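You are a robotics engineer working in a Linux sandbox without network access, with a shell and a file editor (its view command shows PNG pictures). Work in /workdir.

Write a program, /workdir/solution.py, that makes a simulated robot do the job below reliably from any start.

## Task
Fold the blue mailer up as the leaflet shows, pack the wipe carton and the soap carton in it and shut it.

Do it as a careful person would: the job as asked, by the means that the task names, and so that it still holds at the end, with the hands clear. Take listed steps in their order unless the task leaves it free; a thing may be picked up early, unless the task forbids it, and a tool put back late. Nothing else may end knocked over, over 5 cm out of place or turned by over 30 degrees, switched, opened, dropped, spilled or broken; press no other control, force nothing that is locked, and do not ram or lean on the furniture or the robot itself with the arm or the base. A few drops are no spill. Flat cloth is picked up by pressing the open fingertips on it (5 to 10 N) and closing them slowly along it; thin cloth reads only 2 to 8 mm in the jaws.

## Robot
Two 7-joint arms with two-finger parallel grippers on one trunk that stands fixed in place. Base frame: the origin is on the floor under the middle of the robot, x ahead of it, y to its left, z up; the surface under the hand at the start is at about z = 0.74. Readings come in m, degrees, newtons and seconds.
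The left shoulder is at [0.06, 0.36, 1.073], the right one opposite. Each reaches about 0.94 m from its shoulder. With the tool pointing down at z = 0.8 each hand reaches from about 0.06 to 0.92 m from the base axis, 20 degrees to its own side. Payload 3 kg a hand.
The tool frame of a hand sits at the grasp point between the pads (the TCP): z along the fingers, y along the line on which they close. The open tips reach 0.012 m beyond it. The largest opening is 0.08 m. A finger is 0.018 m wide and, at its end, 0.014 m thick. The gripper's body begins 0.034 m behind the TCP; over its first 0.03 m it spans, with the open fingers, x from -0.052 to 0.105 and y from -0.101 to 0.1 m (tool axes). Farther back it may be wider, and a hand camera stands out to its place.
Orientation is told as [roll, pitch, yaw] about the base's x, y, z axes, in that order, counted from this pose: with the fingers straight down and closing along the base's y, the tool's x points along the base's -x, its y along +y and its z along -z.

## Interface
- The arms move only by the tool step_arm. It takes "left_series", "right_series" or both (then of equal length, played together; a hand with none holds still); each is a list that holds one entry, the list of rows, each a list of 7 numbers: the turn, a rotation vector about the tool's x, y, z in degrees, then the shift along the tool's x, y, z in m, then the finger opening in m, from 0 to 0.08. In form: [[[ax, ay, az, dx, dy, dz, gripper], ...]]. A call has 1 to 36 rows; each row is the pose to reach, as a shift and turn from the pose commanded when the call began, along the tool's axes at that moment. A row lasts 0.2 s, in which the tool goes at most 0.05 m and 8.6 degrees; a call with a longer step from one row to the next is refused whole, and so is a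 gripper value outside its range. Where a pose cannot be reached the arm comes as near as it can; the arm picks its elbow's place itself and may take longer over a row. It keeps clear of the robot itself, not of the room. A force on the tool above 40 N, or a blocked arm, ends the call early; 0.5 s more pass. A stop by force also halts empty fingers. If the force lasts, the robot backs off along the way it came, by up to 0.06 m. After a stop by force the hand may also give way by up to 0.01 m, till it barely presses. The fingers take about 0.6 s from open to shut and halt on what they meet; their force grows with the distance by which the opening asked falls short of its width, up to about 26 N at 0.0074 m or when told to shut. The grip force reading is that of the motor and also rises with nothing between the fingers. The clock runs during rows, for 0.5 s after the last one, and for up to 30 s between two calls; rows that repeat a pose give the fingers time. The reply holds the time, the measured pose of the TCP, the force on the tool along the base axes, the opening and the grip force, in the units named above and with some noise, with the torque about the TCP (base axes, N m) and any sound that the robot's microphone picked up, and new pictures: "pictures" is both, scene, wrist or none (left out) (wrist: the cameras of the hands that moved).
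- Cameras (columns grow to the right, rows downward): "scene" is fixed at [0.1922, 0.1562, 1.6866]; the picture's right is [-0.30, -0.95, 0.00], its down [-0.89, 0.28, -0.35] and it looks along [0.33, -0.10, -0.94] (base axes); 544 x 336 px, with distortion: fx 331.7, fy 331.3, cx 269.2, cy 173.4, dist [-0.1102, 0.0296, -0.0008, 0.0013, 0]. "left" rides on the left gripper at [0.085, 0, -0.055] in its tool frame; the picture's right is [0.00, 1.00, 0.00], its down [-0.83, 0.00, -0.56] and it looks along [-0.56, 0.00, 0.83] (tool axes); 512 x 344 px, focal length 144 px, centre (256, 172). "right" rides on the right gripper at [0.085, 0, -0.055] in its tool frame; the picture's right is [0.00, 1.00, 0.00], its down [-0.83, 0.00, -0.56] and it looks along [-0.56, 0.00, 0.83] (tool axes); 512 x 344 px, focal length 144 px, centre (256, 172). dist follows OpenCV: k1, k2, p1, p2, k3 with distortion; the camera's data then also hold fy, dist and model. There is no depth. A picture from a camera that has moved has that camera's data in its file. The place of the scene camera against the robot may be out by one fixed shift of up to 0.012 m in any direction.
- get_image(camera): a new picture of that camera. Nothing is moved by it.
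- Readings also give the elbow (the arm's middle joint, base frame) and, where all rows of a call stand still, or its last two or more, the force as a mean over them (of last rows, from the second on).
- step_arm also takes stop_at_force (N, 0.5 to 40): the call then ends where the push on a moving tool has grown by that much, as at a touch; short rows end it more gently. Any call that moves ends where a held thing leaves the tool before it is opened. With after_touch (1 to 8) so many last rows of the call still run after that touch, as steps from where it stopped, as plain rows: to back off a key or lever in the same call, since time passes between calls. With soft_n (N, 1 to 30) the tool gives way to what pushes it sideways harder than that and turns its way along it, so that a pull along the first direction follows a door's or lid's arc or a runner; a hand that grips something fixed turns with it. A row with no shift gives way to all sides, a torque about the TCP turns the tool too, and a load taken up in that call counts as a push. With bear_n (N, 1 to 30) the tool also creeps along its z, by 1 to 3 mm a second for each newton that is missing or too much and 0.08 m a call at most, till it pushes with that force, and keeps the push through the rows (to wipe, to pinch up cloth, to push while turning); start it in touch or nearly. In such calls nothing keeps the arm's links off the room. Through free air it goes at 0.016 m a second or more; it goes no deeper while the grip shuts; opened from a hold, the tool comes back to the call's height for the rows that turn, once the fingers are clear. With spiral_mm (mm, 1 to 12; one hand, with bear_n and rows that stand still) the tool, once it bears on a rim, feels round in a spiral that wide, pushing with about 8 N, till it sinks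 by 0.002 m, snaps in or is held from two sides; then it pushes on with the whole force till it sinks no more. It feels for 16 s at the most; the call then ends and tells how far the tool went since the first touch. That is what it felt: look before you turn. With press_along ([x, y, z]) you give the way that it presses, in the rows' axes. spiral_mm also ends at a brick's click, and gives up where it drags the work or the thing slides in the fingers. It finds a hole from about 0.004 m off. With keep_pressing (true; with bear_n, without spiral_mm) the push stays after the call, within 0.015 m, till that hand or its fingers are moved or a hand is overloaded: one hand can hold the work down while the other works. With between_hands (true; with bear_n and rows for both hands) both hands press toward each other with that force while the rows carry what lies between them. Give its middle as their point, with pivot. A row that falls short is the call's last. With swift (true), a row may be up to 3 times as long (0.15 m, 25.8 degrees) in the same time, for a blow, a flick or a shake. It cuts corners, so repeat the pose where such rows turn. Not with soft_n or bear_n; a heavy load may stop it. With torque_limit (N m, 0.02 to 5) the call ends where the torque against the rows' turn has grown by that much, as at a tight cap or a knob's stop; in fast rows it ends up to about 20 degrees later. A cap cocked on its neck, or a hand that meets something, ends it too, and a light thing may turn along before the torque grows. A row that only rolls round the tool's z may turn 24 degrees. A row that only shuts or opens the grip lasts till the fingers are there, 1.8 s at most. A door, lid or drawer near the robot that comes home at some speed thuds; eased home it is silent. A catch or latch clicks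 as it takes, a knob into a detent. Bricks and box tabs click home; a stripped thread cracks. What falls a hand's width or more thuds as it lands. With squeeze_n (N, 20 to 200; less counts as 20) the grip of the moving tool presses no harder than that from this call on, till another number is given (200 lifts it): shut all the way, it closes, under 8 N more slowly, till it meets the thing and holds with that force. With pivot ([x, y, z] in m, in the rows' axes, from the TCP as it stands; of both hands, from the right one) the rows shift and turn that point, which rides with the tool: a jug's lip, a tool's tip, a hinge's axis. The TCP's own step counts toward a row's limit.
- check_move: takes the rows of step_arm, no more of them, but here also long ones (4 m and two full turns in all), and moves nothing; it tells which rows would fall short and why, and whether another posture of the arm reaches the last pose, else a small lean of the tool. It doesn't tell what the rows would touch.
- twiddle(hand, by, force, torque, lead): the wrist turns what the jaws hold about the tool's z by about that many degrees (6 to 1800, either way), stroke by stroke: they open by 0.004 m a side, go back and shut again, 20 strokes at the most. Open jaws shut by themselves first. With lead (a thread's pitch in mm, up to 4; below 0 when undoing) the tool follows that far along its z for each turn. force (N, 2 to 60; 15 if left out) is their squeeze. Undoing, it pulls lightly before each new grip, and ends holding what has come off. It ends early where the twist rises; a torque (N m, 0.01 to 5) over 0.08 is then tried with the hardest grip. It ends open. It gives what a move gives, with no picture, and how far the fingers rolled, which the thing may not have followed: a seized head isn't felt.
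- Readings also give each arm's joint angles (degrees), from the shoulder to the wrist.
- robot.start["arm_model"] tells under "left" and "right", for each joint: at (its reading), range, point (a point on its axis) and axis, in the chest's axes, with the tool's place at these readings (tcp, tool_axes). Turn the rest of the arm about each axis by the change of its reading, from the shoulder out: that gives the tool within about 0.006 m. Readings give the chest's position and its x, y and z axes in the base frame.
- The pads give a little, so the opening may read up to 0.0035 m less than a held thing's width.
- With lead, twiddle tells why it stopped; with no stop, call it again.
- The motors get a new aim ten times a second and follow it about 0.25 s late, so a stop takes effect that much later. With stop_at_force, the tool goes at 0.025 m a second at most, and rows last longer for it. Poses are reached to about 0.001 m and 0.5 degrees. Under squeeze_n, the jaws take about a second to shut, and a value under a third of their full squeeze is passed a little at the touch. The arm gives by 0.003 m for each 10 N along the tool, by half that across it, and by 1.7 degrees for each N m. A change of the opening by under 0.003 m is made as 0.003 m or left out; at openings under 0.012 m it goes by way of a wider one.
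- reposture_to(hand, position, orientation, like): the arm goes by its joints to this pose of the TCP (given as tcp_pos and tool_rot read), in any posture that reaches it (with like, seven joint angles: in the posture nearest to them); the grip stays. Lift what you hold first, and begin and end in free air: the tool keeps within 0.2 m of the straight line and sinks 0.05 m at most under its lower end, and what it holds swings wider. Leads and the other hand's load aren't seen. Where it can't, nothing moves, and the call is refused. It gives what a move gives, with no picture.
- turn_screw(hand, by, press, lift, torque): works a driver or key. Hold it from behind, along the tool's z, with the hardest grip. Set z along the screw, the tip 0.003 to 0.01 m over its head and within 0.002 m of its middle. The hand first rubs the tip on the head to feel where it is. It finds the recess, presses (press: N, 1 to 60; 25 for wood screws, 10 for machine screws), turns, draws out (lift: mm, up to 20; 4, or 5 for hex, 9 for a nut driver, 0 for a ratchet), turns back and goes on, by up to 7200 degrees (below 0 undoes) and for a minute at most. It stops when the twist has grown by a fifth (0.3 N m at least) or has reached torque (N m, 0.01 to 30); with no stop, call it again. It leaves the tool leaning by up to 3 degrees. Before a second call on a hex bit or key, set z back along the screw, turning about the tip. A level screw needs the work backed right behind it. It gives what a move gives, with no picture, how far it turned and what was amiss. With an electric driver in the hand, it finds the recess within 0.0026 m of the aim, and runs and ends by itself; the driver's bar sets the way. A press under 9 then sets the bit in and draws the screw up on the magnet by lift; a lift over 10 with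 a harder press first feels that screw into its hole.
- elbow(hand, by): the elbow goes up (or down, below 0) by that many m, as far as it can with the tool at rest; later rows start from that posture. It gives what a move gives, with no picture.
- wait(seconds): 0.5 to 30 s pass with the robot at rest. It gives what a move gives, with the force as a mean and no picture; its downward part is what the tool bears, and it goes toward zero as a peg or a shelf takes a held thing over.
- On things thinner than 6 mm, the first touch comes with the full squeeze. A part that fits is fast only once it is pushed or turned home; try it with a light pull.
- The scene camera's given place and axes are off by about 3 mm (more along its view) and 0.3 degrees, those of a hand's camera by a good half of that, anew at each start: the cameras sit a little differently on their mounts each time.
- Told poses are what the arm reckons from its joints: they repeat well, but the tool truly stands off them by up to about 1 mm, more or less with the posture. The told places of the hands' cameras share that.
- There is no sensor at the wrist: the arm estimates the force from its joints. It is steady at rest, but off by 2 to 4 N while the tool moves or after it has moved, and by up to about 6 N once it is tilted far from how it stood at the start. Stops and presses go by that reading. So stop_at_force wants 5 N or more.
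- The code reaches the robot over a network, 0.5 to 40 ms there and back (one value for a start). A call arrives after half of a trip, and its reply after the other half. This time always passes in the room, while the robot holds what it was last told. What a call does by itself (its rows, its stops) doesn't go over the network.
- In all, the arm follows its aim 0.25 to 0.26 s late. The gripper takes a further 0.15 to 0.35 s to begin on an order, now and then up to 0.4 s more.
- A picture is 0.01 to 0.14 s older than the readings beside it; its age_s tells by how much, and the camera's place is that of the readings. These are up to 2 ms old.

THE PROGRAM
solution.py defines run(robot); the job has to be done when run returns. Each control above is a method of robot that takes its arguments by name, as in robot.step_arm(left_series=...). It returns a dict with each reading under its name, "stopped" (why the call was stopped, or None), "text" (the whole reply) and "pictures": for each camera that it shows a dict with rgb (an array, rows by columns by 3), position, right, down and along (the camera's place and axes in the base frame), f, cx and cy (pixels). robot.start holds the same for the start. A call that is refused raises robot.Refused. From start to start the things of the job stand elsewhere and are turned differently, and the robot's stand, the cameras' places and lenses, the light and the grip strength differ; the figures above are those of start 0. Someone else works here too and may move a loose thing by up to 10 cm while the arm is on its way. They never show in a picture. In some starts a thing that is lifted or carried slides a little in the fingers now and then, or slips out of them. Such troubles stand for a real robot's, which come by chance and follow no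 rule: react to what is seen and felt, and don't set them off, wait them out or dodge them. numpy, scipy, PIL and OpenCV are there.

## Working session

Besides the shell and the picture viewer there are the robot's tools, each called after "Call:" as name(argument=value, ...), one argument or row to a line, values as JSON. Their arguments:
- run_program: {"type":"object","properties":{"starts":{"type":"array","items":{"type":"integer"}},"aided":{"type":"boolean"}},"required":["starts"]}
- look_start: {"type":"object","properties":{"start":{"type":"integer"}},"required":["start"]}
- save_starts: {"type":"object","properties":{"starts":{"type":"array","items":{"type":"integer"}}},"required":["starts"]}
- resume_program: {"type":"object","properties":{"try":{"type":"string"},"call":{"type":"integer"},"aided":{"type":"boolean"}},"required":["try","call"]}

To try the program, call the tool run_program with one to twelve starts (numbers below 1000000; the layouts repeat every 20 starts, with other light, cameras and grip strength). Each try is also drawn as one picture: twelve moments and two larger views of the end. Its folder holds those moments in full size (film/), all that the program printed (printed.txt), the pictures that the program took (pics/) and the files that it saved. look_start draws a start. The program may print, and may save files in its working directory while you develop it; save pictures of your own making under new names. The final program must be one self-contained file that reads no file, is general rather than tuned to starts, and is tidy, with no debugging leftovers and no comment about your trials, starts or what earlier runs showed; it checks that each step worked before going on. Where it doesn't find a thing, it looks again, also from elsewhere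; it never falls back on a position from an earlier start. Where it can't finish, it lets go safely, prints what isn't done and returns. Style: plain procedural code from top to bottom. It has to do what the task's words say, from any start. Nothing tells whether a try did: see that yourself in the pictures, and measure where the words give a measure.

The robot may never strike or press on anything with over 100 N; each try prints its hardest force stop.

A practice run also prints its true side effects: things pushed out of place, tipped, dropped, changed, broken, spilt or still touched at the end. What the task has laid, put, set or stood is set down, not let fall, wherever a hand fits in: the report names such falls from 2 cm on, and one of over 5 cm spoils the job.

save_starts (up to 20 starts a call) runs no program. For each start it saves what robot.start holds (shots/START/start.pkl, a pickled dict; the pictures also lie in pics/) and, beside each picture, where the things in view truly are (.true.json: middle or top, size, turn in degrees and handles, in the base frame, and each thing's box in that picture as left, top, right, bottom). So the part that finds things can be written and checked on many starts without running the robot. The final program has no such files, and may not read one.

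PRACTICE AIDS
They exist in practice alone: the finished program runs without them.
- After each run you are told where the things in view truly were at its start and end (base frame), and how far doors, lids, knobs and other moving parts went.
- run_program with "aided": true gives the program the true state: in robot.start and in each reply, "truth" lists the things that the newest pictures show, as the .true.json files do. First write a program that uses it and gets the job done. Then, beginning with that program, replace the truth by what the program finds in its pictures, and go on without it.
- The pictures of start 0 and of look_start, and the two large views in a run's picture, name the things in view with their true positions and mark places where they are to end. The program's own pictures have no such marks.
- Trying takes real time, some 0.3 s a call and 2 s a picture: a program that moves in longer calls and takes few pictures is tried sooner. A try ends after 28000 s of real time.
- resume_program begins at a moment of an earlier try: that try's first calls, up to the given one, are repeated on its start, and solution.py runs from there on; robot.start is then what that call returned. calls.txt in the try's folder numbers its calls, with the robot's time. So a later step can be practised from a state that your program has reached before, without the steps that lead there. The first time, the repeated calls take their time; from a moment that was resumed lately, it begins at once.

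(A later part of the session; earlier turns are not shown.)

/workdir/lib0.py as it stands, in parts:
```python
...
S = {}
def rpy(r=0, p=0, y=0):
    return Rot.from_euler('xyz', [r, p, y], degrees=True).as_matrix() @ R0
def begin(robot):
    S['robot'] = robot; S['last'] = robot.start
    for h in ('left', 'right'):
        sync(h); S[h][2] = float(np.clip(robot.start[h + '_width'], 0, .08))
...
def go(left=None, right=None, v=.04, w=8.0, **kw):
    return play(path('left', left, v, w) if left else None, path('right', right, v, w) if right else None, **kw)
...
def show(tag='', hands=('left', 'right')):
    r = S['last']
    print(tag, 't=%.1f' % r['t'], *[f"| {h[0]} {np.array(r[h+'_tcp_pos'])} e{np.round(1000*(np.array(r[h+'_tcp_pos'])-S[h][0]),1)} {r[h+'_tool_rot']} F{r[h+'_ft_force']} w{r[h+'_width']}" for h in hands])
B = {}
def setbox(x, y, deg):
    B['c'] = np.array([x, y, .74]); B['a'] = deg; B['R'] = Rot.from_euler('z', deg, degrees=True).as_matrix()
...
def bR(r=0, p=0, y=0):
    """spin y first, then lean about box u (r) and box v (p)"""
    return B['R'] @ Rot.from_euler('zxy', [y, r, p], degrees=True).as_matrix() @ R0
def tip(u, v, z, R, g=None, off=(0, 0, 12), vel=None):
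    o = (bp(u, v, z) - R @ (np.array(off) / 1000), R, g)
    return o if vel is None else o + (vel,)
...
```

```bash
cd /workdir; cat $(ls -d runs/*/ | tail -1)printed.txt | head -20
```

```text
 t=2.5 | l [0.4604 0.1149 0.8503] e[ 0.4  0.2 -0.2] [-24.9, 15.0, 0.7] F[0.1, 3.1, 0.2] w0.0 | r [ 0.2695 -0.1028  0.902 ] e[-0.3 -0.   0. ] [-0.1, -0.1, 0.3] F[1.2, -0.6, -0.2] w0.0
 t=4.5 | l [0.4599 0.115  0.761 ] e[-0.1  0.3  0.5] [-24.9, 14.9, 0.7] F[-1.8, 1.8, 2.0] w0.0 | r [0.268  0.0066 0.7602] e[-0.5 -0.6  0.2] [0.0, 0.0, 0.8] F[0.8, -0.2, 1.9] w0.0
z4 t=5.6 | l [0.4599 0.1149 0.7589] e[-0.1  0.2  3.4] [-24.8, 14.9, 0.7] F[-4.3, 2.6, 11.5] w0.0 | r [0.268  0.0064 0.7565] e[-0.5 -0.8  0.5] [0.0, -0.1, 0.8] F[0.7, -0.3, 0.1] w0.0
z3 t=6.7 | l [0.4599 0.1149 0.7587] e[-0.1  0.2  4.2] [-24.8, 14.9, 0.7] F[-4.6, 2.4, 12.2] w0.0 | r [0.2678 0.0064 0.7557] e[-0.7 -0.8  0.7] [0.0, -0.1, 0.8] F[0.6, 0.2, 1.0] w0.0
z2 t=7.8 | l [0.4599 0.1149 0.7585] e[-0.1  0.2  5. ] [-24.8, 14.9, 0.7] F[-5.3, 2.8, 15.3] w0.0 | r [0.268  0.0067 0.7543] e[-0.5 -0.5  0.3] [0.0, -0.1, 0.8] F[0.7, -0.2, 0.2] w0.0
z1 t=8.9 | l [0.4599 0.1149 0.7585] e[-0.1  0.2  6. ] [-24.8, 14.9, 0.7] F[-6.4, 2.8, 18.7] w0.0 | r [0.2679 0.0068 0.7534] e[-0.6 -0.4  0.4] [0.0, -0.1, 0.8] F[0.0, -0.7, 0.2] w0.0
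z0 t=10.1 | l [0.4599 0.1149 0.7584] e[-0.1  0.2  6.9] [-24.7, 14.9, 0.7] F[-7.1, 3.0, 21.6] w0.0 | r [0.2683 0.0071 0.7527] e[-0.2 -0.1  0.7] [0.0, -0.1, 0.8] F[-0.3, -1.0, 0.2] w0.0
z-1 t=11.2 | l [0.4599 0.1149 0.7584] e[-0.1  0.2  7.9] [-24.7, 14.9, 0.7] F[-7.9, 3.3, 24.5] w0.0 | r [0.2683 0.0071 0.7527] e[-0.2 -0.1  1.7] [0.0, -0.1, 0.8] F[0.8, -1.1, 2.3] w0.0
z-2 t=12.3 | l [0.4599 0.1149 0.7582] e[-0.1  0.2  8.7] [-24.7, 14.8, 0.7] F[-8.8, 3.3, 27.3] w0.0 | r [0.2683 0.0071 0.7527] e[-0.2 -0.1  2.7] [0.0, -0.1, 0.8] F[0.5, -2.0, 5.3] w0.0
z-3 t=13.4 | l [0.4599 0.1149 0.7582] e[-0.1  0.2  9.7] [-24.7, 14.8, 0.7] F[-9.6, 3.5, 30.4] w0.0 | r [0.2683 0.0071 0.7527] e[-0.2 -0.1  3.7] [0.0, -0.1, 0.8] F[0.2, -2.7, 8.2] w0.0
 t=14.5 | l [0.46   0.1149 0.7582] e[-0.   0.2  9.7] [-24.7, 14.8, 0.7] F[-9.8, 3.5, 30.4] w0.0 | r [0.2678 0.007  0.7528] e[-0.7 -0.2  0.8] [0.0, -0.1, 0.8] F[0.2, -0.5, 0.5] w0.0
   T  BOX[0. 0. 2.] a1.0 tilt0 bw=0.0 fw=-0.0 l=-0.0 lbe=0.0 lfe=-0.0 liw=-0.0 llw=0.0 low=0.0 lwt=-0.0 rfe=-0.0 row=-0.0 rwt=-0.0
u-138 t=15.7 | l [0.46   0.1149 0.7582] e[-0.   0.2  9.7] [-24.7, 14.8, 0.7] F[-9.5, 3.4, 30.4] w0.0 | r [0.2747 0.0069 0.7527] e[-0.8 -0.4  0.7] [0.0, -0.1, 0.8] F[1.0, -1.4, 1.3] w0.0
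u-137 t=16.8 | l [0.46   0.1149 0.7582] e[-0.   0.2  9.7] [-24.7, 14.8, 0.7] F[-9.6, 3.5, 30.5] w0.0 | r [0.2757 0.0068 0.7529] e[-0.8 -0.5  0.9] [0.0, -0.1, 0.8] F[-0.1, -0.3, 0.1] w0.0
u-136 t=17.9 | l [0.46   0.1149 0.7582] e[-0.   0.2  9.7] [-24.7, 14.8, 0.7] F[-9.6, 3.5, 30.5] w0.0 | r [0.2766 0.0073 0.753 ] e[-0.9 -0.   1. ] [0.0, -0.1, 0.8] F[-1.0, -0.6, 1.0] w0.0
u-135 t=19.0 | l [0.46   0.1149 0.7582] e[-0.   0.2  9.7] [-24.7, 14.8, 0.7] F[-9.6, 3.4, 30.3] w0.0 | r [0.2776 0.0068 0.7529] e[-0.9 -0.6  0.9] [0.0, -0.1, 0.8] F[0.2, -0.2, -0.2] w0.0
u-134 t=20.1 | l [0.46   0.1149 0.7582] e[-0.   0.2  9.7] [-24.7, 14.8, 0.7] F[-9.3, 3.5, 30.4] w0.0 | r [0.2784 0.007  0.753 ] e[-1.1 -0.4  1. ] [0.0, -0.1, 0.8] F[-0.9, -0.2, -0.1] w0.0
u-133 t=21.3 | l [0.46   0.1149 0.7582] e[-0.   0.2  9.7] [-24.7, 14.8, 0.7] F[-9.4, 3.3, 30.3] w0.0 | r [0.2788 0.0065 0.753 ] e[-1.7 -0.9  1. ] [0.0, -0.1, 0.8] F[-2.5, 0.2, -0.2] w0.0
th10 t=22.8 | l [0.46   0.1149 0.7582] e[-0.   0.2  9.7] [-24.7, 14.8, 0.7] F[-9.2, 3.1, 29.7] w0.0 | r [0.281  0.0074 0.763 ] e[-0.4  0.   0.6] [0.0, -0.1, 0.8] F[-0.2, -1.3, -0.2] w0.0
   T  BOX[ 1. -0.  2.] a1.0 tilt0 bw=0.0 fw=0.8 l=-0.0 lbe=0.0 lfe=-0.0 liw=-0.0 llw=0.0 low=0.0 lwt=-0.0 rfe=-0.0 row=0.1 rwt=-0.0
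```

```bash
cd /workdir; cat >> lib0.py <<'E'
def ang(r=None):
    r = r or S['last']; T = r.get('truth', []); o = {}
    for t in T:
        n = t['name']
        if 'now' in t: o[''.join(w[0] for w in n.split()[2:])] = t['now']
        elif n == 'blue mailer': o['box'] = [*map(int,np.round(1000*B['R'].T@(np.array(t['centre'])-B['c']))), t['yaw']+90, t['tilt']]
    return o
def line(tag, h, keys):
    r = S['last']; a = ang(); R = rpy(*r[h+'_tool_rot']); p = np.array(r[h+'_tcp_pos'])
    print(tag, 'tip', np.round(1000*B['R'].T@(p+R[:,2]*.012-B['c']),1), 'e', np.round(1000*B['R'].T@(p-S[h][0]),1), 'F', np.round(B['R'].T@r[h+'_ft_force'],1), 'w', r[h+'_width'], *[f'{k}={a.get(k)}' for k in keys.split()], *[f'{k}:{r[k]}' for k in r if 'sound' in k or 'heard' in k])
E
cat > e1.py <<'E'
def run(robot):
    begin(robot); setbox(.413,.049,.7)
    RL=bR(-25,15,0); RR=bR(0,0,0)
    go(left=[tip(45,60,100,RL,0)], right=[tip(-145,-150,150,RR,0)])
    go(left=[tip(45,60,15,RL,0),tip(45,60,0,RL,0,vel=.005)], right=[tip(-145,-40,100,RR,0),tip(-140,-40,8,RR,0),tip(-140,-40,-.5,RR,0,vel=.004)],pictures='wrist'); show()
    for u in (-135,-133,-132,-131,-130,-129):
        go(right=[tip(u,-40,-.5,RR,0)]); line('u%d'%u,'right','fw box')
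    def arc(th,r=56): t=np.radians(th); return tip(-64-r*np.cos(t)-9,-40,r*np.sin(t),RR,0)
    for t in (1,2,3,4,6,8,10,14,18,22,26,30):
        go(right=[arc(t)]); line('th%d'%t,'right','fw rfe box')
E
cat lib0.py e1.py > solution.py
```

```text
(no output)
```

Call:
run_program(
  starts=[2],
  aided=true,
)

```text
start 2: the program ran to its end; ended at 18 s after 20 calls; force stops 2, the hardest at 40 N; side effects: mailer is still touched; picture: runs/005_start2/film.png
truly, at the start (base frame, m): blue mailer middle [0.413, 0.049, 0.741], turned -89.0 degrees; wipe carton middle [0.625, 0.256, 0.749], turned 5.0 degrees; blue mailer inside top [0.417, 0.049, 0.743], turned -89.0 degrees; soap carton middle [0.554, -0.228, 0.749], turned -51.0 degrees; blue mailer left lid wing middle [0.603, 0.166, 0.741], turned to 0.0 degrees (shut 90.0, open 0.0); blue mailer left back ear middle [0.506, 0.178, 0.741], turned to 0.0 degrees (shut 90.0, open 0.0); blue mailer left wall top middle [0.411, 0.219, 0.741], turned to 0.0 degrees (shut 90.0, open 0.0); blue mailer left inner wall middle [0.411, 0.253, 0.741], turned to 0.0 degrees (shut 90.0, open 0.0); blue mailer left outer wall middle [0.412, 0.184, 0.741], turned to 0.0 degrees (shut 90.0, open 0.0); blue mailer lid middle [0.603, 0.051, 0.741], turned to 0.0 degrees (shut 90.0, open 0.0); blue mailer back wall middle [0.509, 0.05, 0.741], turned to -0.0 degrees (shut 90.0, open 0.0); yellow t-shirt middle [0.521, 0.45, 0.772], its own corners (two of the hem, then the upper outer ends) [[0.442, 0.445, 0.741], [0.514, 0.454, 0.741], [0.57, 0.351, 0.741], [0.466, 0.526, 0.741]], the middle of its top edge [0.605, 0.427, 0.745], 20% lying open; blue mailer tuck flap middle [0.693, 0.052, 0.741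], turned to -0.0 degrees (shut 90.0, open 0.0); blue mailer left front ear middle [0.318, 0.177, 0.741], turned to -0.0 degrees (shut 90.0, open 0.0); mailer leaflet middle [0.835, 0.014, 0.873], turned -92.0 degrees; blue mailer right lid wing middle [0.605, -0.065, 0.741], turned to 0.0 degrees (shut 90.0, open 0.0)
truly, at the end (base frame, m): blue mailer middle [0.419, 0.048, 0.741], turned -87.0 degrees; wipe carton middle [0.625, 0.256, 0.749], turned 5.0 degrees; blue mailer inside top [0.423, 0.048, 0.743], turned -87.0 degrees; soap carton middle [0.554, -0.228, 0.749], turned -51.0 degrees; blue mailer front wall middle [0.324, 0.044, 0.742], turned to 0.8 degrees (shut 90.0, open 0.0); blue mailer left back ear middle [0.507, 0.181, 0.742], turned to 0.0 degrees (shut 90.0, open 0.0); blue mailer back wall middle [0.515, 0.053, 0.741], turned to -0.0 degrees (shut 90.0, open 0.0); blue mailer left outer wall middle [0.413, 0.183, 0.742], turned to 0.0 degrees (shut 90.0, open 0.0); blue mailer right front ear middle [0.331, -0.085, 0.742], turned to -0.0 degrees (shut 90.0, open 0.0); blue mailer left wall top middle [0.411, 0.218, 0.742], turned to 0.0 degrees (shut 90.0, open 0.0); blue mailer left inner wall middle [0.41, 0.252, 0.742], turned to 0.0 degrees (shut 90.0, open 0.0); blue mailer left front ear middle [0.319, 0.172, 0.742], turned to -0.0 degrees (shut 90.0, open 0.0); blue mailer left lid wing middle [0.604, 0.172, 0.742], turned to 0.0 degrees (shut 90.0, open 0.0); blue mailer lid middle [0.609, 0.057, 0.742], turned to 0.2 degrees (shut 90.0, open 0.0); blue mailer right outer wall middle [0.426, -0.087, 0.742], turned to 0.0 degrees (shut 90.0, open 0.0); blue mailer right wall top middle [0.427, -0.121, 0.742], turned to -0.0 degrees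 (shut 90.0, open 0.0)
truly, parts that move: blue mailer left lid wing turns from 90 (shut) to 0 (open) degrees: 0 at the start, 0 to 0 on the way, 0 at the end; blue mailer left back ear turns from 90 (shut) to 0 (open) degrees: 0 at the start, 0 to 0 on the way, 0 at the end; blue mailer left wall top turns from 90 (shut) to 0 (open) degrees: 0 at the start, 0 to 0 on the way, 0 at the end; blue mailer left inner wall turns from 90 (shut) to 0 (open) degrees: 0 at the start, 0 to 0 on the way, 0 at the end; blue mailer left outer wall turns from 90 (shut) to 0 (open) degrees: 0 at the start, 0 to 0.1 on the way, 0 at the end; blue mailer lid turns from 90 (shut) to 0 (open) degrees: 0 at the start, 0 to 0.2 on the way, 0.2 at the end; blue mailer back wall turns from 90 (shut) to 0 (open) degrees: -0 at the start, -0 to 4.4 on the way, -0 at the end; blue mailer tuck flap turns from 90 (shut) to 0 (open) degrees: -0 at the start, -0 to -0 on the way, -0 at the end
OP stopped in row 10 (right hand): the force on the tool passed its limit at 40 N (the readings are from after the stop); the commanded pose is now the measured one
 t=5.3 | l [0.4606 0.115  0.7601] e[0. 0. 0.] [-24.6, 14.7, 0.7] F[-1.8, 4.8, 4.4] w0.0 | r [0.273  0.007  0.7534] e[0. 0. 0.] [0.1, -0.1, 0.8] F[2.2, 0.4, 0.6] w0.0099
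STOP stopped in row 1 (right hand): the force on the tool passed its limit at 40 N (the readings are from after the stop); the commanded pose is now the measured one
u-135 tip [-138.2  -40.1    0.6] e [0. 0. 0.] F [ 2.  -0.8  1.3] w 0.0 fw=-0.0 box=[0, 0, 1, 1.0, 0]
u-133 tip [-135.2  -40.8    0.7] e [-2.2 -0.8  1.2] F [-4.5 -5.2  8.5] w 0.0 fw=-0.0 box=[0, 0, 1, 1.0, 0]
u-132 tip [-134.6  -40.     0.5] e [-2.6  0.   1. ] F [-5.9 -2.4  5.5] w 0.0002 fw=-0.0 box=[1, 0, 2, 1.0, 0]
u-131 tip [-133.9  -40.2    0.6] e [-2.9 -0.2  1.1] F [-6.1 -1.8  6.1] w 0.0002 fw=-0.0 box=[1, 0, 2, 1.0, 0]
u-130 tip [-133.8  -40.3    0.6] e [-3.8 -0.3  1.1] F [-7.5 -1.5  6.2] w 0.0002 fw=-0.0 box=[2, 0, 2, 1.0, 0]
u-129 tip [-133.4  -40.2    0.7] e [-4.4 -0.2  1.2] F [-7.6 -2.2  5. ] w 0.0 fw=-0.0 box=[2, 0, 2, 1.0, 0]
th1 tip [-131.6  -40.3    0.9] e [-2.6 -0.3 -0.1] F [-3.7 -2.5  3.6] w 0.0 fw=-0.0 rfe=0.0 box=[3, 1, 1, 1.0, 0]
th2 tip [-131.6  -40.3    1.4] e [-2.6 -0.3 -0.6] F [-2.4 -1.9  0.1] w 0.0 fw=0.2 rfe=0.0 box=[3, 1, 2, 1.0, 0]
th3 tip [-131.4  -40.2    2.7] e [-2.5 -0.2 -0.2] F [-1.2 -2.  -1.1] w 0.0 fw=0.4 rfe=0.0 box=[4, 1, 2, 1.0, 1]
th4 tip [-131.3  -40.2    3.1] e [-2.4 -0.2 -0.8] F [-1.6 -2.1 -1.5] w 0.0 fw=0.4 rfe=0.0 box=[4, 1, 2, 1.0, 1]
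th6 tip [-131.1  -40.4    5.5] e [-2.4 -0.4 -0.4] F [-2.1 -1.7  0. ] w 0.0 fw=0.7 rfe=0.0 box=[4, 1, 3, 1.0, 1]
th8 tip [-130.5  -39.9    7.5] e [-2.   0.1 -0.3] F [-2.4 -1.3 -1. ] w 0.0 fw=0.9 rfe=0.0 box=[4, 0, 3, 1.0, 1]
th10 tip [-129.6  -40.3    9.4] e [-1.5 -0.3 -0.3] F [-2.9 -1.5 -2.8] w 0.0 fw=1.2 rfe=0.0 box=[5, 0, 4, 2.0, 2]
th14 tip [-129.4  -39.8   12.9] e [-2.1  0.2 -0.6] F [-3.3 -1.  -2.2] w 0.0 fw=1.6 rfe=0.0 box=[5, 0, 4, 2.0, 3]
th18 tip [-128.3  -40.2   17. ] e [-2.  -0.2 -0.3] F [-1.9 -1.2 -1. ] w 0.0 fw=2.0 rfe=0.0 box=[6, 0, 6, 2.0, 4]
th22 tip [-127.3  -40.6   21.1] e [-2.4 -0.6  0.1] F [-4.1 -2.6 -0.5] w 0.0 fw=2.8 rfe=0.0 box=[6, 0, 7, 2.0, 4]
th26 tip [-124.6  -40.2   25.2] e [-1.3 -0.2  0.7] F [ 0.8 -0.3  0.1] w 0.0 fw=0.8 rfe=-0.0 box=[6, -1, 2, 3.0, 0]
th30 tip [-122.8  -39.8   28.5] e [-1.3  0.2  0.5] F [ 0.6 -0.6 -1. ] w 0.0 fw=0.8 rfe=-0.0 box=[6, -1, 1, 3.0, 0]
```

```bash
cd /workdir; cat > e1.py <<'E'
def run(robot):
    begin(robot); setbox(.413,.049,.7)
    RL=bR(-25,0,0); RR=bR(0,0,0)
    go(left=[tip(20,70,100,RL,0)], right=[tip(-145,-150,150,RR,0)])
    go(left=[tip(20,70,15,RL,0),tip(20,70,1,RL,0,vel=.001)], right=[tip(-145,-40,100,RR,0),tip(-140,-40,8,RR,0),tip(-140,-40,0,RR,0,vel=.001)],pictures='wrist'); show()
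    for u in (-135,-133,-132,-131):
        go(right=[tip(u,-40,0,RR,0,vel=.002)]); line('u%d'%u,'right','fw box')
    def arc(th,r=58): t=np.radians(th); return tip(-64-r*np.cos(t)-9,-40,r*np.sin(t),RR,0)
    for t in (1,2,4,6,10,14,18,22,26,30,35,40,45):
        go(right=[arc(t)]); line('th%d'%t,'right','fw rfe box')
    for t in (50,55,60):
        go(right=[arc(t,50)]); line('th%d'%t,'right','fw rfe box')
    for t,b in ((75,40),(90,45),(105,50),(120,60),(135,70)):
        go(right=[arc(a,48) for a in range(b,t+1,5)]); line('th%d'%t,'right','fw rfe box')
        go(right=[arc(a,48) for a in range(t,b-1,-5)]); line('back','right','fw rfe box')
    for k in range(3):
        S['last']=robot.wait(seconds=5); line('wait','right','fw rfe box')
E
cat lib0.py e1.py > solution.py
```

```text
(no output)
```

Call:
run_program(
  starts=[2],
  aided=true,
)

```text
start 2: the program ran to its end; ended at 66 s after 35 calls; force stops 0; side effects: mailer is still touched; picture: runs/006_start2/film.png
truly, at the start (base frame, m): blue mailer middle [0.413, 0.049, 0.741], turned -89.0 degrees; wipe carton middle [0.625, 0.256, 0.749], turned 5.0 degrees; blue mailer inside top [0.417, 0.049, 0.743], turned -89.0 degrees; soap carton middle [0.554, -0.228, 0.749], turned -51.0 degrees; blue mailer left lid wing middle [0.603, 0.166, 0.741], turned to 0.0 degrees (shut 90.0, open 0.0); blue mailer left back ear middle [0.506, 0.178, 0.741], turned to 0.0 degrees (shut 90.0, open 0.0); blue mailer left wall top middle [0.411, 0.219, 0.741], turned to 0.0 degrees (shut 90.0, open 0.0); blue mailer left inner wall middle [0.411, 0.253, 0.741], turned to 0.0 degrees (shut 90.0, open 0.0); blue mailer left outer wall middle [0.412, 0.184, 0.741], turned to 0.0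 degrees (shut 90.0, open 0.0); blue mailer lid middle [0.603, 0.051, 0.741], turned to 0.0 degrees (shut 90.0, open 0.0); blue mailer back wall middle [0.509, 0.05, 0.741], turned to -0.0 degrees (shut 90.0, open 0.0); yellow t-shirt middle [0.521, 0.45, 0.772], its own corners (two of the hem, then the upper outer ends) [[0.442, 0.445, 0.741], [0.514, 0.454, 0.741], [0.57, 0.351, 0.741], [0.466, 0.526, 0.741]], the middle of its top edge [0.605, 0.427, 0.745], 20% lying open; blue mailer tuck flap middle [0.693, 0.052, 0.741], turned to -0.0 degrees (shut 90.0, open 0.0); blue mailer left front ear middle [0.318, 0.177, 0.741], turned to -0.0 degrees (shut 90.0, open 0.0); mailer leaflet middle [0.835, 0.014, 0.873], turned -92.0 degrees; blue mailer right lid wing middle [0.605, -0.065, 0.741], turned to 0.0 degrees (shut 90.0, open 0.0)
truly, at the end (base frame, m): blue mailer middle [0.416, 0.049, 0.741], turned -88.0 degrees; wipe carton middle [0.625, 0.256, 0.749], turned 5.0 degrees; blue mailer inside top [0.42, 0.049, 0.743], turned -88.0 degrees; soap carton middle [0.554, -0.228, 0.749], turned -51.0 degrees; blue mailer left outer wall middle [0.412, 0.184, 0.741], turned to 0.0 degrees (shut 90.0, open 0.0); blue mailer front wall middle [0.32, 0.046, 0.742], turned to 0.5 degrees (shut 90.0, open 0.0); blue mailer left back ear middle [0.506, 0.18, 0.742], turned to 0.0 degrees (shut 90.0, open 0.0); blue mailer left wall top middle [0.411, 0.219, 0.742], turned to -0.0 degrees (shut 90.0, open 0.0); blue mailer right front ear middle [0.325, -0.082, 0.742], turned to -0.0 degrees (shut 90.0, open 0.0); blue mailer back wall middle [0.511, 0.052, 0.741], turned to 0.0 degrees (shut 90.0, open 0.0); blue mailer left front ear middle [0.318, 0.175, 0.742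], turned to -0.0 degrees (shut 90.0, open 0.0); blue mailer left inner wall middle [0.41, 0.253, 0.742], turned to -0.0 degrees (shut 90.0, open 0.0); blue mailer right outer wall middle [0.419, -0.086, 0.742], turned to -0.0 degrees (shut 90.0, open 0.0); blue mailer right wall top middle [0.42, -0.121, 0.742], turned to -0.0 degrees (shut 90.0, open 0.0); blue mailer left lid wing middle [0.603, 0.17, 0.741], turned to 0.0 degrees (shut 90.0, open 0.0); blue mailer lid middle [0.605, 0.054, 0.742], turned to -0.0 degrees (shut 90.0, open 0.0)
truly, parts that move: blue mailer left lid wing turns from 90 (shut) to 0 (open) degrees: 0 at the start, 0 to 0 on the way, 0 at the end; blue mailer left back ear turns from 90 (shut) to 0 (open) degrees: 0 at the start, 0 to 0 on the way, 0 at the end; blue mailer left wall top turns from 90 (shut) to 0 (open) degrees: 0 at the start, 0 to 0 on the way, -0 at the end; blue mailer left inner wall turns from 90 (shut) to 0 (open) degrees: 0 at the start, 0 to 0 on the way, -0 at the end; blue mailer left outer wall turns from 90 (shut) to 0 (open) degrees: 0 at the start, 0 to 0 on the way, 0 at the end; blue mailer lid turns from 90 (shut) to 0 (open) degrees: 0 at the start, 0 to 0 on the way, -0 at the end; blue mailer back wall turns from 90 (shut) to 0 (open) degrees: -0 at the start, -0 to -0 on the way, 0 at the end; blue mailer tuck flap turns from 90 (shut) to 0 (open) degrees: -0 at the start, -0 to -0 on the way, -0 at the end
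.0 box=[3, 0, 1, 2.0, 0]
th22 tip [-127.1  -40.8   22.1] e [-0.3 -0.9  0.4] F [-1.2  0.1 -1.1] w 0.0 fw=0.5 rfe=-0.0 box=[3, 0, 1, 2.0, 0]
th26 tip [-125.1  -40.2   25.3] e [ 0.  -0.2 -0.1] F [-0.4 -0.2 -0.2] w 0.0 fw=0.5 rfe=-0.0 box=[3, 0, 1, 2.0, 0]
th30 tip [-123.9  -39.9   29.2] e [-0.7  0.1  0.2] F [-0.6 -0.8  0.2] w 0.0 fw=0.5 rfe=-0.0 box=[3, 0, 1, 2.0, 0]
th35 tip [-120.6  -40.    33.9] e [-0.1 -0.   0.6] F [-0.5 -0.2  0.2] w 0.0 fw=0.5 rfe=-0.0 box=[3, 0, 1, 2.0, 0]
th40 tip [-118.2  -40.4   38.2] e [-0.8 -0.4  0.9] F [ 0.5 -0.9 -0.1] w 0.0 fw=0.5 rfe=-0.0 box=[3, 0, 1, 2.0, 0]
th45 tip [-114.3  -40.2   41.4] e [-0.3 -0.2  0.4] F [ 0.7  0.4 -0.8] w 0.0 fw=0.5 rfe=-0.0 box=[3, 0, 1, 2.0, 0]
th50 tip [-105.6  -40.1   38.8] e [-0.5 -0.1  0.5] F [-0.4  0.1 -0.4] w 0.0 fw=0.5 rfe=-0.0 box=[3, 0, 1, 2.0, 0]
th55 tip [-101.7  -40.5   41.1] e [-0.  -0.6  0.1] F [-0.2 -0.6 -0.3] w 0.0 fw=0.5 rfe=-0.0 box=[3, 0, 1, 2.0, 0]
th60 tip [-98.2 -41.   43.3] e [-0.2 -1.  -0. ] F [ 0.1  0.4 -0.2] w 0.0 fw=0.5 rfe=-0.0 box=[3, 0, 1, 2.0, 0]
th75 tip [-85.8 -40.3  47.1] e [-0.4 -0.4  0.7] F [-0.3 -1.3 -0.8] w 0.0 fw=0.5 rfe=-0.0 box=[3, 0, 1, 2.0, 0]
back tip [-110.4  -40.3   31.8] e [-0.6 -0.4  0.9] F [-0.1  0.   0.7] w 0.0 fw=0.5 rfe=-0.0 box=[3, 0, 1, 2.0, 0]
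th90 tip [-73.2 -40.5  48.7] e [-0.2 -0.5  0.7] F [-0.3  0.3  1.5] w 0.0 fw=0.5 rfe=-0.0 box=[3, 0, 1, 2.0, 0]
back tip [-107.4  -40.2   34.1] e [-0.5 -0.2  0.2] F [ 1.  -0.8 -0.3] w 0.0 fw=0.5 rfe=-0.0 box=[3, 0, 1, 2.0, 0]
th105 tip [-61.  -40.4  46.8] e [-0.4 -0.4  0.4] F [-0.8 -0.6  0. ] w 0.0 fw=0.5 rfe=-0.0 box=[3, 0, 1, 2.0, 0]
back tip [-104.4  -40.5   37.3] e [-0.5 -0.5  0.5] F [0.  0.  1.1] w 0.0 fw=0.5 rfe=-0.0 box=[3, 0, 1, 2.0, 0]
th120 tip [-49.  -40.2  41.9] e [ 0.  -0.2  0.3] F [-0.1 -0.2  0.8] w 0.0 fw=0.5 rfe=-0.0 box=[3, 0, 1, 2.0, 0]
back tip [-97.3 -40.3  42.1] e [-0.3 -0.3  0.5] F [ 0.6 -0.2  0. ] w 0.0 fw=0.5 rfe=-0.0 box=[3, 0, 1, 2.0, 0]
th135 tip [-39.7 -40.5  34.3] e [-0.6 -0.5  0.4] F [-0.  -0.3  1.2] w 0.0 fw=0.5 rfe=-0.0 box=[3, 0, 1, 2.0, 0]
back tip [-89.6 -40.   45.8] e [-0.2 -0.   0.7] F [ 1.8 -0.9 -0.4] w 0.0 fw=0.5 rfe=-0.0 box=[3, 0, 1, 2.0, 0]
wait tip [-89.5 -39.9  45.8] e [-0.1  0.1  0.7] F [ 1.8 -0.9 -0.3] w 0.0 fw=0.5 rfe=-0.0 box=[3, 0, 1, 2.0, 0]
wait tip [-89.5 -39.9  45.8] e [-0.1  0.1  0.7] F [ 1.9 -0.9 -0.4] w 0.0 fw=0.5 rfe=-0.0 box=[3, 0, 1, 2.0, 0]
wait tip [-89.5 -39.9  45.8] e [-0.1  0.1  0.7] F [ 1.8 -0.8 -0.4] w 0.0 fw=0.5 rfe=-0.0 box=[3, 0, 1, 2.0, 0]
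```

```bash
cd /workdir; cat $(ls -d runs/*/ | tail -1)printed.txt | head -18
```

```text
 t=6.5 | l [0.4326 0.1241 0.7578] e[ 0.5 -0.2  5.9] [-25.0, -0.2, 0.4] F[-3.5, 1.5, 17.8] w0.0 | r [0.273  0.0072 0.7527] e[-0.5 -0.1  0.7] [0.1, -0.1, 0.8] F[0.1, 0.0, -0.3] w0.0
u-135 tip [-135.5  -40.4    0.7] e [-0.5 -0.4  0.7] F [-0.  -0.9  1.5] w 0.0 fw=0.0 box=[0, 0, 1, 1.0, 0]
u-133 tip [-134.9  -40.6    0.9] e [-1.9 -0.6  0.9] F [-2.9 -0.4  1. ] w 0.0 fw=-0.0 box=[0, 0, 1, 1.0, 0]
u-132 tip [-134.5  -40.8    0.9] e [-2.5 -0.8  0.9] F [-3.7 -1.   0.7] w 0.0 fw=0.0 box=[1, 0, 1, 1.0, 0]
u-131 tip [-134.   -40.7    0.8] e [-3.  -0.7  0.8] F [-6.4 -2.   1.7] w 0.0 fw=0.0 box=[1, 0, 1, 1.0, 0]
th1 tip [-133.3  -40.8    1.1] e [-2.3 -0.8  0.1] F [-5.2 -2.8  0.3] w 0.0 fw=0.3 rfe=0.0 box=[2, 0, 1, 1.0, 0]
th2 tip [-133.3  -40.5    1.5] e [-2.3 -0.5 -0.5] F [-2.8 -2.3 -0.5] w 0.0 fw=0.4 rfe=0.0 box=[2, 0, 1, 1.0, 0]
th4 tip [-132.6  -40.9    3.6] e [-1.8 -0.9 -0.4] F [-2.2 -1.3 -1.8] w 0.0 fw=2.3 rfe=0.0 box=[2, 0, 1, 1.0, 0]
th6 tip [-132.4  -40.2    5.9] e [-1.7 -0.2 -0.2] F [-3.2 -1.3 -1.1] w 0.0 fw=3.4 rfe=0.0 box=[2, 0, 1, 1.0, 0]
th10 tip [-131.9  -40.4    9.3] e [-1.8 -0.4 -0.8] F [-3.6 -1.4 -1.3] w 0.0 fw=5.3 rfe=0.0 box=[2, 0, 1, 2.0, 0]
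th14 tip [-129.8  -40.3   14.1] e [-0.5 -0.3  0.1] F [-0.3 -0.5  0.8] w 0.0 fw=0.5 rfe=0.0 box=[3, 0, 1, 2.0, 0]
th18 tip [-128.5  -40.5   18.6] e [-0.3 -0.5  0.7] F [ 0.2 -0.9 -0.8] w 0.0 fw=0.5 rfe=-0.0 box=[3, 0, 1, 2.0, 0]
th22 tip [-127.1  -40.8   22.1] e [-0.3 -0.9  0.4] F [-1.2  0.1 -1.1] w 0.0 fw=0.5 rfe=-0.0 box=[3, 0, 1, 2.0, 0]
th26 tip [-125.1  -40.2   25.3] e [ 0.  -0.2 -0.1] F [-0.4 -0.2 -0.2] w 0.0 fw=0.5 rfe=-0.0 box=[3, 0, 1, 2.0, 0]
th30 tip [-123.9  -39.9   29.2] e [-0.7  0.1  0.2] F [-0.6 -0.8  0.2] w 0.0 fw=0.5 rfe=-0.0 box=[3, 0, 1, 2.0, 0]
th35 tip [-120.6  -40.    33.9] e [-0.1 -0.   0.6] F [-0.5 -0.2  0.2] w 0.0 fw=0.5 rfe=-0.0 box=[3, 0, 1, 2.0, 0]
th40 tip [-118.2  -40.4   38.2] e [-0.8 -0.4  0.9] F [ 0.5 -0.9 -0.1] w 0.0 fw=0.5 rfe=-0.0 box=[3, 0, 1, 2.0, 0]
th45 tip [-114.3  -40.2   41.4] e [-0.3 -0.2  0.4] F [ 0.7  0.4 -0.8] w 0.0 fw=0.5 rfe=-0.0 box=[3, 0, 1, 2.0, 0]
```

```bash
cd /workdir; cat > e1.py <<'E'
def run(robot):
    begin(robot); setbox(.413,.049,.7)
    RL=bR(-30,0,-90); RR=bR(0,0,0)
    go(left=[tip(30,0,100,RL,0)], right=[tip(-145,-150,150,RR,0)])
    go(left=[tip(30,0,12,RL,0),tip(30,0,-2,RL,0,vel=.001)], right=[tip(-145,-25,100,RR,0),tip(-140,-25,8,RR,0),tip(-140,-25,0,RR,0,vel=.001)],pictures='wrist'); show()
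    for u in (-135,-131,-128):
        go(right=[tip(u,-25,0,RR,0,vel=.002)]); line('u%d'%u,'right','fw box')
    def arc(th,r=55): t=np.radians(th); return tip(-64-r*np.cos(t)-9,-25,r*np.sin(t),RR,0)
    for t in (3,6,10,14,18,24,30,38,45):
        go(right=[arc(t)]); line('th%d'%t,'right','fw rfe box')
    if ang()['fw']<20: return
    for t in (50,55,60):
        go(right=[arc(t,50)]); line('th%d'%t,'right','fw rfe box')
    for t,b in ((60,30),(90,45),(105,50),(120,60),(135,70)):
        go(right=[arc(a,48) for a in range(b,t+1,5)]); line('th%d'%t,'right','fw rfe box')
        go(right=[arc(a,48) for a in range(t,b-1,-5)]); line('back','right','fw rfe box')
    for k in range(2):
        S['last']=robot.wait(seconds=5); line('wait','right','fw rfe box')
E
cat lib0.py e1.py > solution.py
```

```text
(no output)
```

Call:
run_program(
  starts=[2],
  aided=true,
)

```text
start 2: the program ran to its end; ended at 16 s after 14 calls; force stops 1, the hardest at 40 N; side effects: mailer is still touched; picture: runs/007_start2/film.png
truly, at the start (base frame, m): blue mailer middle [0.413, 0.049, 0.741], turned -89.0 degrees; wipe carton middle [0.625, 0.256, 0.749], turned 5.0 degrees; blue mailer inside top [0.417, 0.049, 0.743], turned -89.0 degrees; soap carton middle [0.554, -0.228, 0.749], turned -51.0 degrees; blue mailer left lid wing middle [0.603, 0.166, 0.741], turned to 0.0 degrees (shut 90.0, open 0.0); blue mailer left back ear middle [0.506, 0.178, 0.741], turned to 0.0 degrees (shut 90.0, open 0.0); blue mailer left wall top middle [0.411, 0.219, 0.741], turned to 0.0 degrees (shut 90.0, open 0.0); blue mailer left inner wall middle [0.411, 0.253, 0.741], turned to 0.0 degrees (shut 90.0, open 0.0); blue mailer left outer wall middle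 [0.412, 0.184, 0.741], turned to 0.0 degrees (shut 90.0, open 0.0); blue mailer lid middle [0.603, 0.051, 0.741], turned to 0.0 degrees (shut 90.0, open 0.0); blue mailer back wall middle [0.509, 0.05, 0.741], turned to -0.0 degrees (shut 90.0, open 0.0); yellow t-shirt middle [0.521, 0.45, 0.772], its own corners (two of the hem, then the upper outer ends) [[0.442, 0.445, 0.741], [0.514, 0.454, 0.741], [0.57, 0.351, 0.741], [0.466, 0.526, 0.741]], the middle of its top edge [0.605, 0.427, 0.745], 20% lying open; blue mailer tuck flap middle [0.693, 0.052, 0.741], turned to -0.0 degrees (shut 90.0, open 0.0); blue mailer left front ear middle [0.318, 0.177, 0.741], turned to -0.0 degrees (shut 90.0, open 0.0); mailer leaflet middle [0.835, 0.014, 0.873], turned -92.0 degrees; blue mailer right lid wing middle [0.605, -0.065, 0.741], turned to 0.0 degrees (shut 90.0, open 0.0)
truly, at the end (base frame, m): blue mailer middle [0.419, 0.049, 0.741], turned -89.0 degrees; wipe carton middle [0.625, 0.256, 0.749], turned 5.0 degrees; blue mailer inside top [0.423, 0.049, 0.743], turned -89.0 degrees; soap carton middle [0.554, -0.228, 0.749], turned -51.0 degrees; blue mailer front wall middle [0.324, 0.047, 0.742], turned to 0.8 degrees (shut 90.0, open 0.0); blue mailer back wall middle [0.515, 0.052, 0.741], turned to 0.0 degrees (shut 90.0, open 0.0); blue mailer right front ear middle [0.328, -0.082, 0.742], turned to 0.0 degrees (shut 90.0, open 0.0); blue mailer left outer wall middle [0.416, 0.184, 0.742], turned to 0.0 degrees (shut 90.0, open 0.0); blue mailer right outer wall middle [0.423, -0.086, 0.742], turned to 0.0 degrees (shut 90.0, open 0.0); blue mailer right back ear middle [0.517, -0.077, 0.742], turned to 0.0 degrees (shut 90.0, open 0.0); blue mailer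 left front ear middle [0.322, 0.175, 0.742], turned to 0.0 degrees (shut 90.0, open 0.0); blue mailer lid middle [0.609, 0.054, 0.741], turned to -0.0 degrees (shut 90.0, open 0.0); blue mailer left wall top middle [0.415, 0.219, 0.742], turned to -0.0 degrees (shut 90.0, open 0.0); blue mailer right wall top middle [0.424, -0.121, 0.742], turned to -0.0 degrees (shut 90.0, open 0.0); blue mailer left lid wing middle [0.607, 0.17, 0.742], turned to 0.0 degrees (shut 90.0, open 0.0); blue mailer left inner wall middle [0.414, 0.253, 0.742], turned to -0.0 degrees (shut 90.0, open 0.0)
truly, parts that move: blue mailer left lid wing turns from 90 (shut) to 0 (open) degrees: 0 at the start, 0 to 0 on the way, 0 at the end; blue mailer left back ear turns from 90 (shut) to 0 (open) degrees: 0 at the start, 0 to 0 on the way, 0 at the end; blue mailer left wall top turns from 90 (shut) to 0 (open) degrees: 0 at the start, 0 to 0 on the way, -0 at the end; blue mailer left inner wall turns from 90 (shut) to 0 (open) degrees: 0 at the start, 0 to 0 on the way, -0 at the end; blue mailer left outer wall turns from 90 (shut) to 0 (open) degrees: 0 at the start, 0 to 0 on the way, 0 at the end; blue mailer lid turns from 90 (shut) to 0 (open) degrees: 0 at the start, 0 to 0 on the way, -0 at the end; blue mailer back wall turns from 90 (shut) to 0 (open) degrees: -0 at the start, -0 to -0 on the way, 0 at the end; blue mailer tuck flap turns from 90 (shut) to 0 (open) degrees: -0 at the start, -0 to -0 on the way, -0 at the end
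 t=6.9 | l [0.4429 0.0558 0.7577] e[-0.   0.4  9.3] [0.2, -30.3, -89.5] F[-5.6, 4.5, 26.9] w0.0 | r [0.2726 0.0221 0.753 ] e[-0.7 -0.2  1. ] [0.0, -0.1, 0.8] F[0.4, 0.2, 1.0] w0.0
u-135 tip [-135.9  -25.3    0.9] e [-0.9 -0.3  0.9] F [-2.4 -0.7  3.6] w 0.0 fw=-0.0 box=[0, 0, 1, 1.0, 0]
u-131 tip [-134.7  -25.9    0.9] e [-3.7 -0.9  0.9] F [-7.8 -0.   1.3] w 0.0 fw=-0.0 box=[1, 0, 1, 1.0, 0]
u-128 tip [-134.1  -25.8    0.6] e [-6.  -0.8  0.6] F [-12.7  -2.4   2.6] w 0.0 fw=-0.0 box=[1, 0, 1, 1.0, 0]
STOP stopped in row 1 (left hand): the force on the tool passed its limit at 40 N (the readings are from after the stop); the commanded pose is now the measured one
th3 tip [-133.6  -25.9    0.8] e [0. 0. 0.] F [ 0.4 -0.   0.5] w 0.0 fw=0.7 rfe=0.0 box=[3, 0, 1, 1.0, 0]
th6 tip [-127.6  -25.3    6.1] e [ 0.1 -0.3  0.4] F [ 0.5 -0.3 -1.5] w 0.0 fw=0.8 rfe=0.0 box=[6, 0, 1, 1.0, 0]
th10 tip [-127.1  -25.     9.6] e [ 0. -0.  0.] F [ 0.6 -0.9 -0.1] w 0.0 fw=0.8 rfe=0.0 box=[6, 0, 1, 1.0, 0]
th14 tip [-125.7  -25.5   12.9] e [ 0.6 -0.5 -0.4] F [-1.3  0.2 -0.4] w 0.0 fw=0.8 rfe=0.0 box=[6, 0, 1, 1.0, 0]
th18 tip [-124.9  -25.1   16.5] e [ 0.4 -0.1 -0.5] F [ 0.2 -1.2  0.3] w 0.0 fw=0.8 rfe=0.0 box=[6, 0, 1, 1.0, 0]
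th24 tip [-122.8  -25.    22.2] e [ 0.4 -0.  -0.2] F [ 0.7 -0.7  0.5] w 0.0 fw=0.8 rfe=0.0 box=[6, 0, 1, 1.0, 0]
th30 tip [-120.7  -25.    27.2] e [-0.1 -0.  -0.3] F [ 0.2 -0.7 -0.4] w 0.0 fw=0.8 rfe=0.0 box=[6, 0, 1, 1.0, 0]
th38 tip [-116.3  -25.2   33.9] e [ 0.  -0.2  0. ] F [ 0.2 -0.6 -0.5] w 0.0 fw=0.8 rfe=0.0 box=[6, 0, 1, 1.0, 0]
th45 tip [-110.9  -25.2   39. ] e [ 1.  -0.2  0.1] F [-0.2 -0.4 -0.1] w 0.0 fw=0.8 rfe=0.0 box=[6, 0, 1, 1.0, 0]
```

```bash
cd /workdir; cat $(ls -d runs/*/ | tail -1)printed.txt | head -12
```

```text
 t=6.9 | l [0.4429 0.0558 0.7577] e[-0.   0.4  9.3] [0.2, -30.3, -89.5] F[-5.6, 4.5, 26.9] w0.0 | r [0.2726 0.0221 0.753 ] e[-0.7 -0.2  1. ] [0.0, -0.1, 0.8] F[0.4, 0.2, 1.0] w0.0
u-135 tip [-135.9  -25.3    0.9] e [-0.9 -0.3  0.9] F [-2.4 -0.7  3.6] w 0.0 fw=-0.0 box=[0, 0, 1, 1.0, 0]
u-131 tip [-134.7  -25.9    0.9] e [-3.7 -0.9  0.9] F [-7.8 -0.   1.3] w 0.0 fw=-0.0 box=[1, 0, 1, 1.0, 0]
u-128 tip [-134.1  -25.8    0.6] e [-6.  -0.8  0.6] F [-12.7  -2.4   2.6] w 0.0 fw=-0.0 box=[1, 0, 1, 1.0, 0]
STOP stopped in row 1 (left hand): the force on the tool passed its limit at 40 N (the readings are from after the stop); the commanded pose is now the measured one
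th3 tip [-133.6  -25.9    0.8] e [0. 0. 0.] F [ 0.4 -0.   0.5] w 0.0 fw=0.7 rfe=0.0 box=[3, 0, 1, 1.0, 0]
th6 tip [-127.6  -25.3    6.1] e [ 0.1 -0.3  0.4] F [ 0.5 -0.3 -1.5] w 0.0 fw=0.8 rfe=0.0 box=[6, 0, 1, 1.0, 0]
th10 tip [-127.1  -25.     9.6] e [ 0. -0.  0.] F [ 0.6 -0.9 -0.1] w 0.0 fw=0.8 rfe=0.0 box=[6, 0, 1, 1.0, 0]
th14 tip [-125.7  -25.5   12.9] e [ 0.6 -0.5 -0.4] F [-1.3  0.2 -0.4] w 0.0 fw=0.8 rfe=0.0 box=[6, 0, 1, 1.0, 0]
th18 tip [-124.9  -25.1   16.5] e [ 0.4 -0.1 -0.5] F [ 0.2 -1.2  0.3] w 0.0 fw=0.8 rfe=0.0 box=[6, 0, 1, 1.0, 0]
th24 tip [-122.8  -25.    22.2] e [ 0.4 -0.  -0.2] F [ 0.7 -0.7  0.5] w 0.0 fw=0.8 rfe=0.0 box=[6, 0, 1, 1.0, 0]
th30 tip [-120.7  -25.    27.2] e [-0.1 -0.  -0.3] F [ 0.2 -0.7 -0.4] w 0.0 fw=0.8 rfe=0.0 box=[6, 0, 1, 1.0, 0]
```

```bash
cd /workdir; sed -i 's/tip(30,0,-2,RL/tip(30,0,1,RL/; s/for u in (-135,-131,-128)/for u in (-135,-130)/; s/def arc(th,r=55)/def arc(th,r=56)/' e1.py; cat lib0.py e1.py > solution.py
```

```text
(no output)
```

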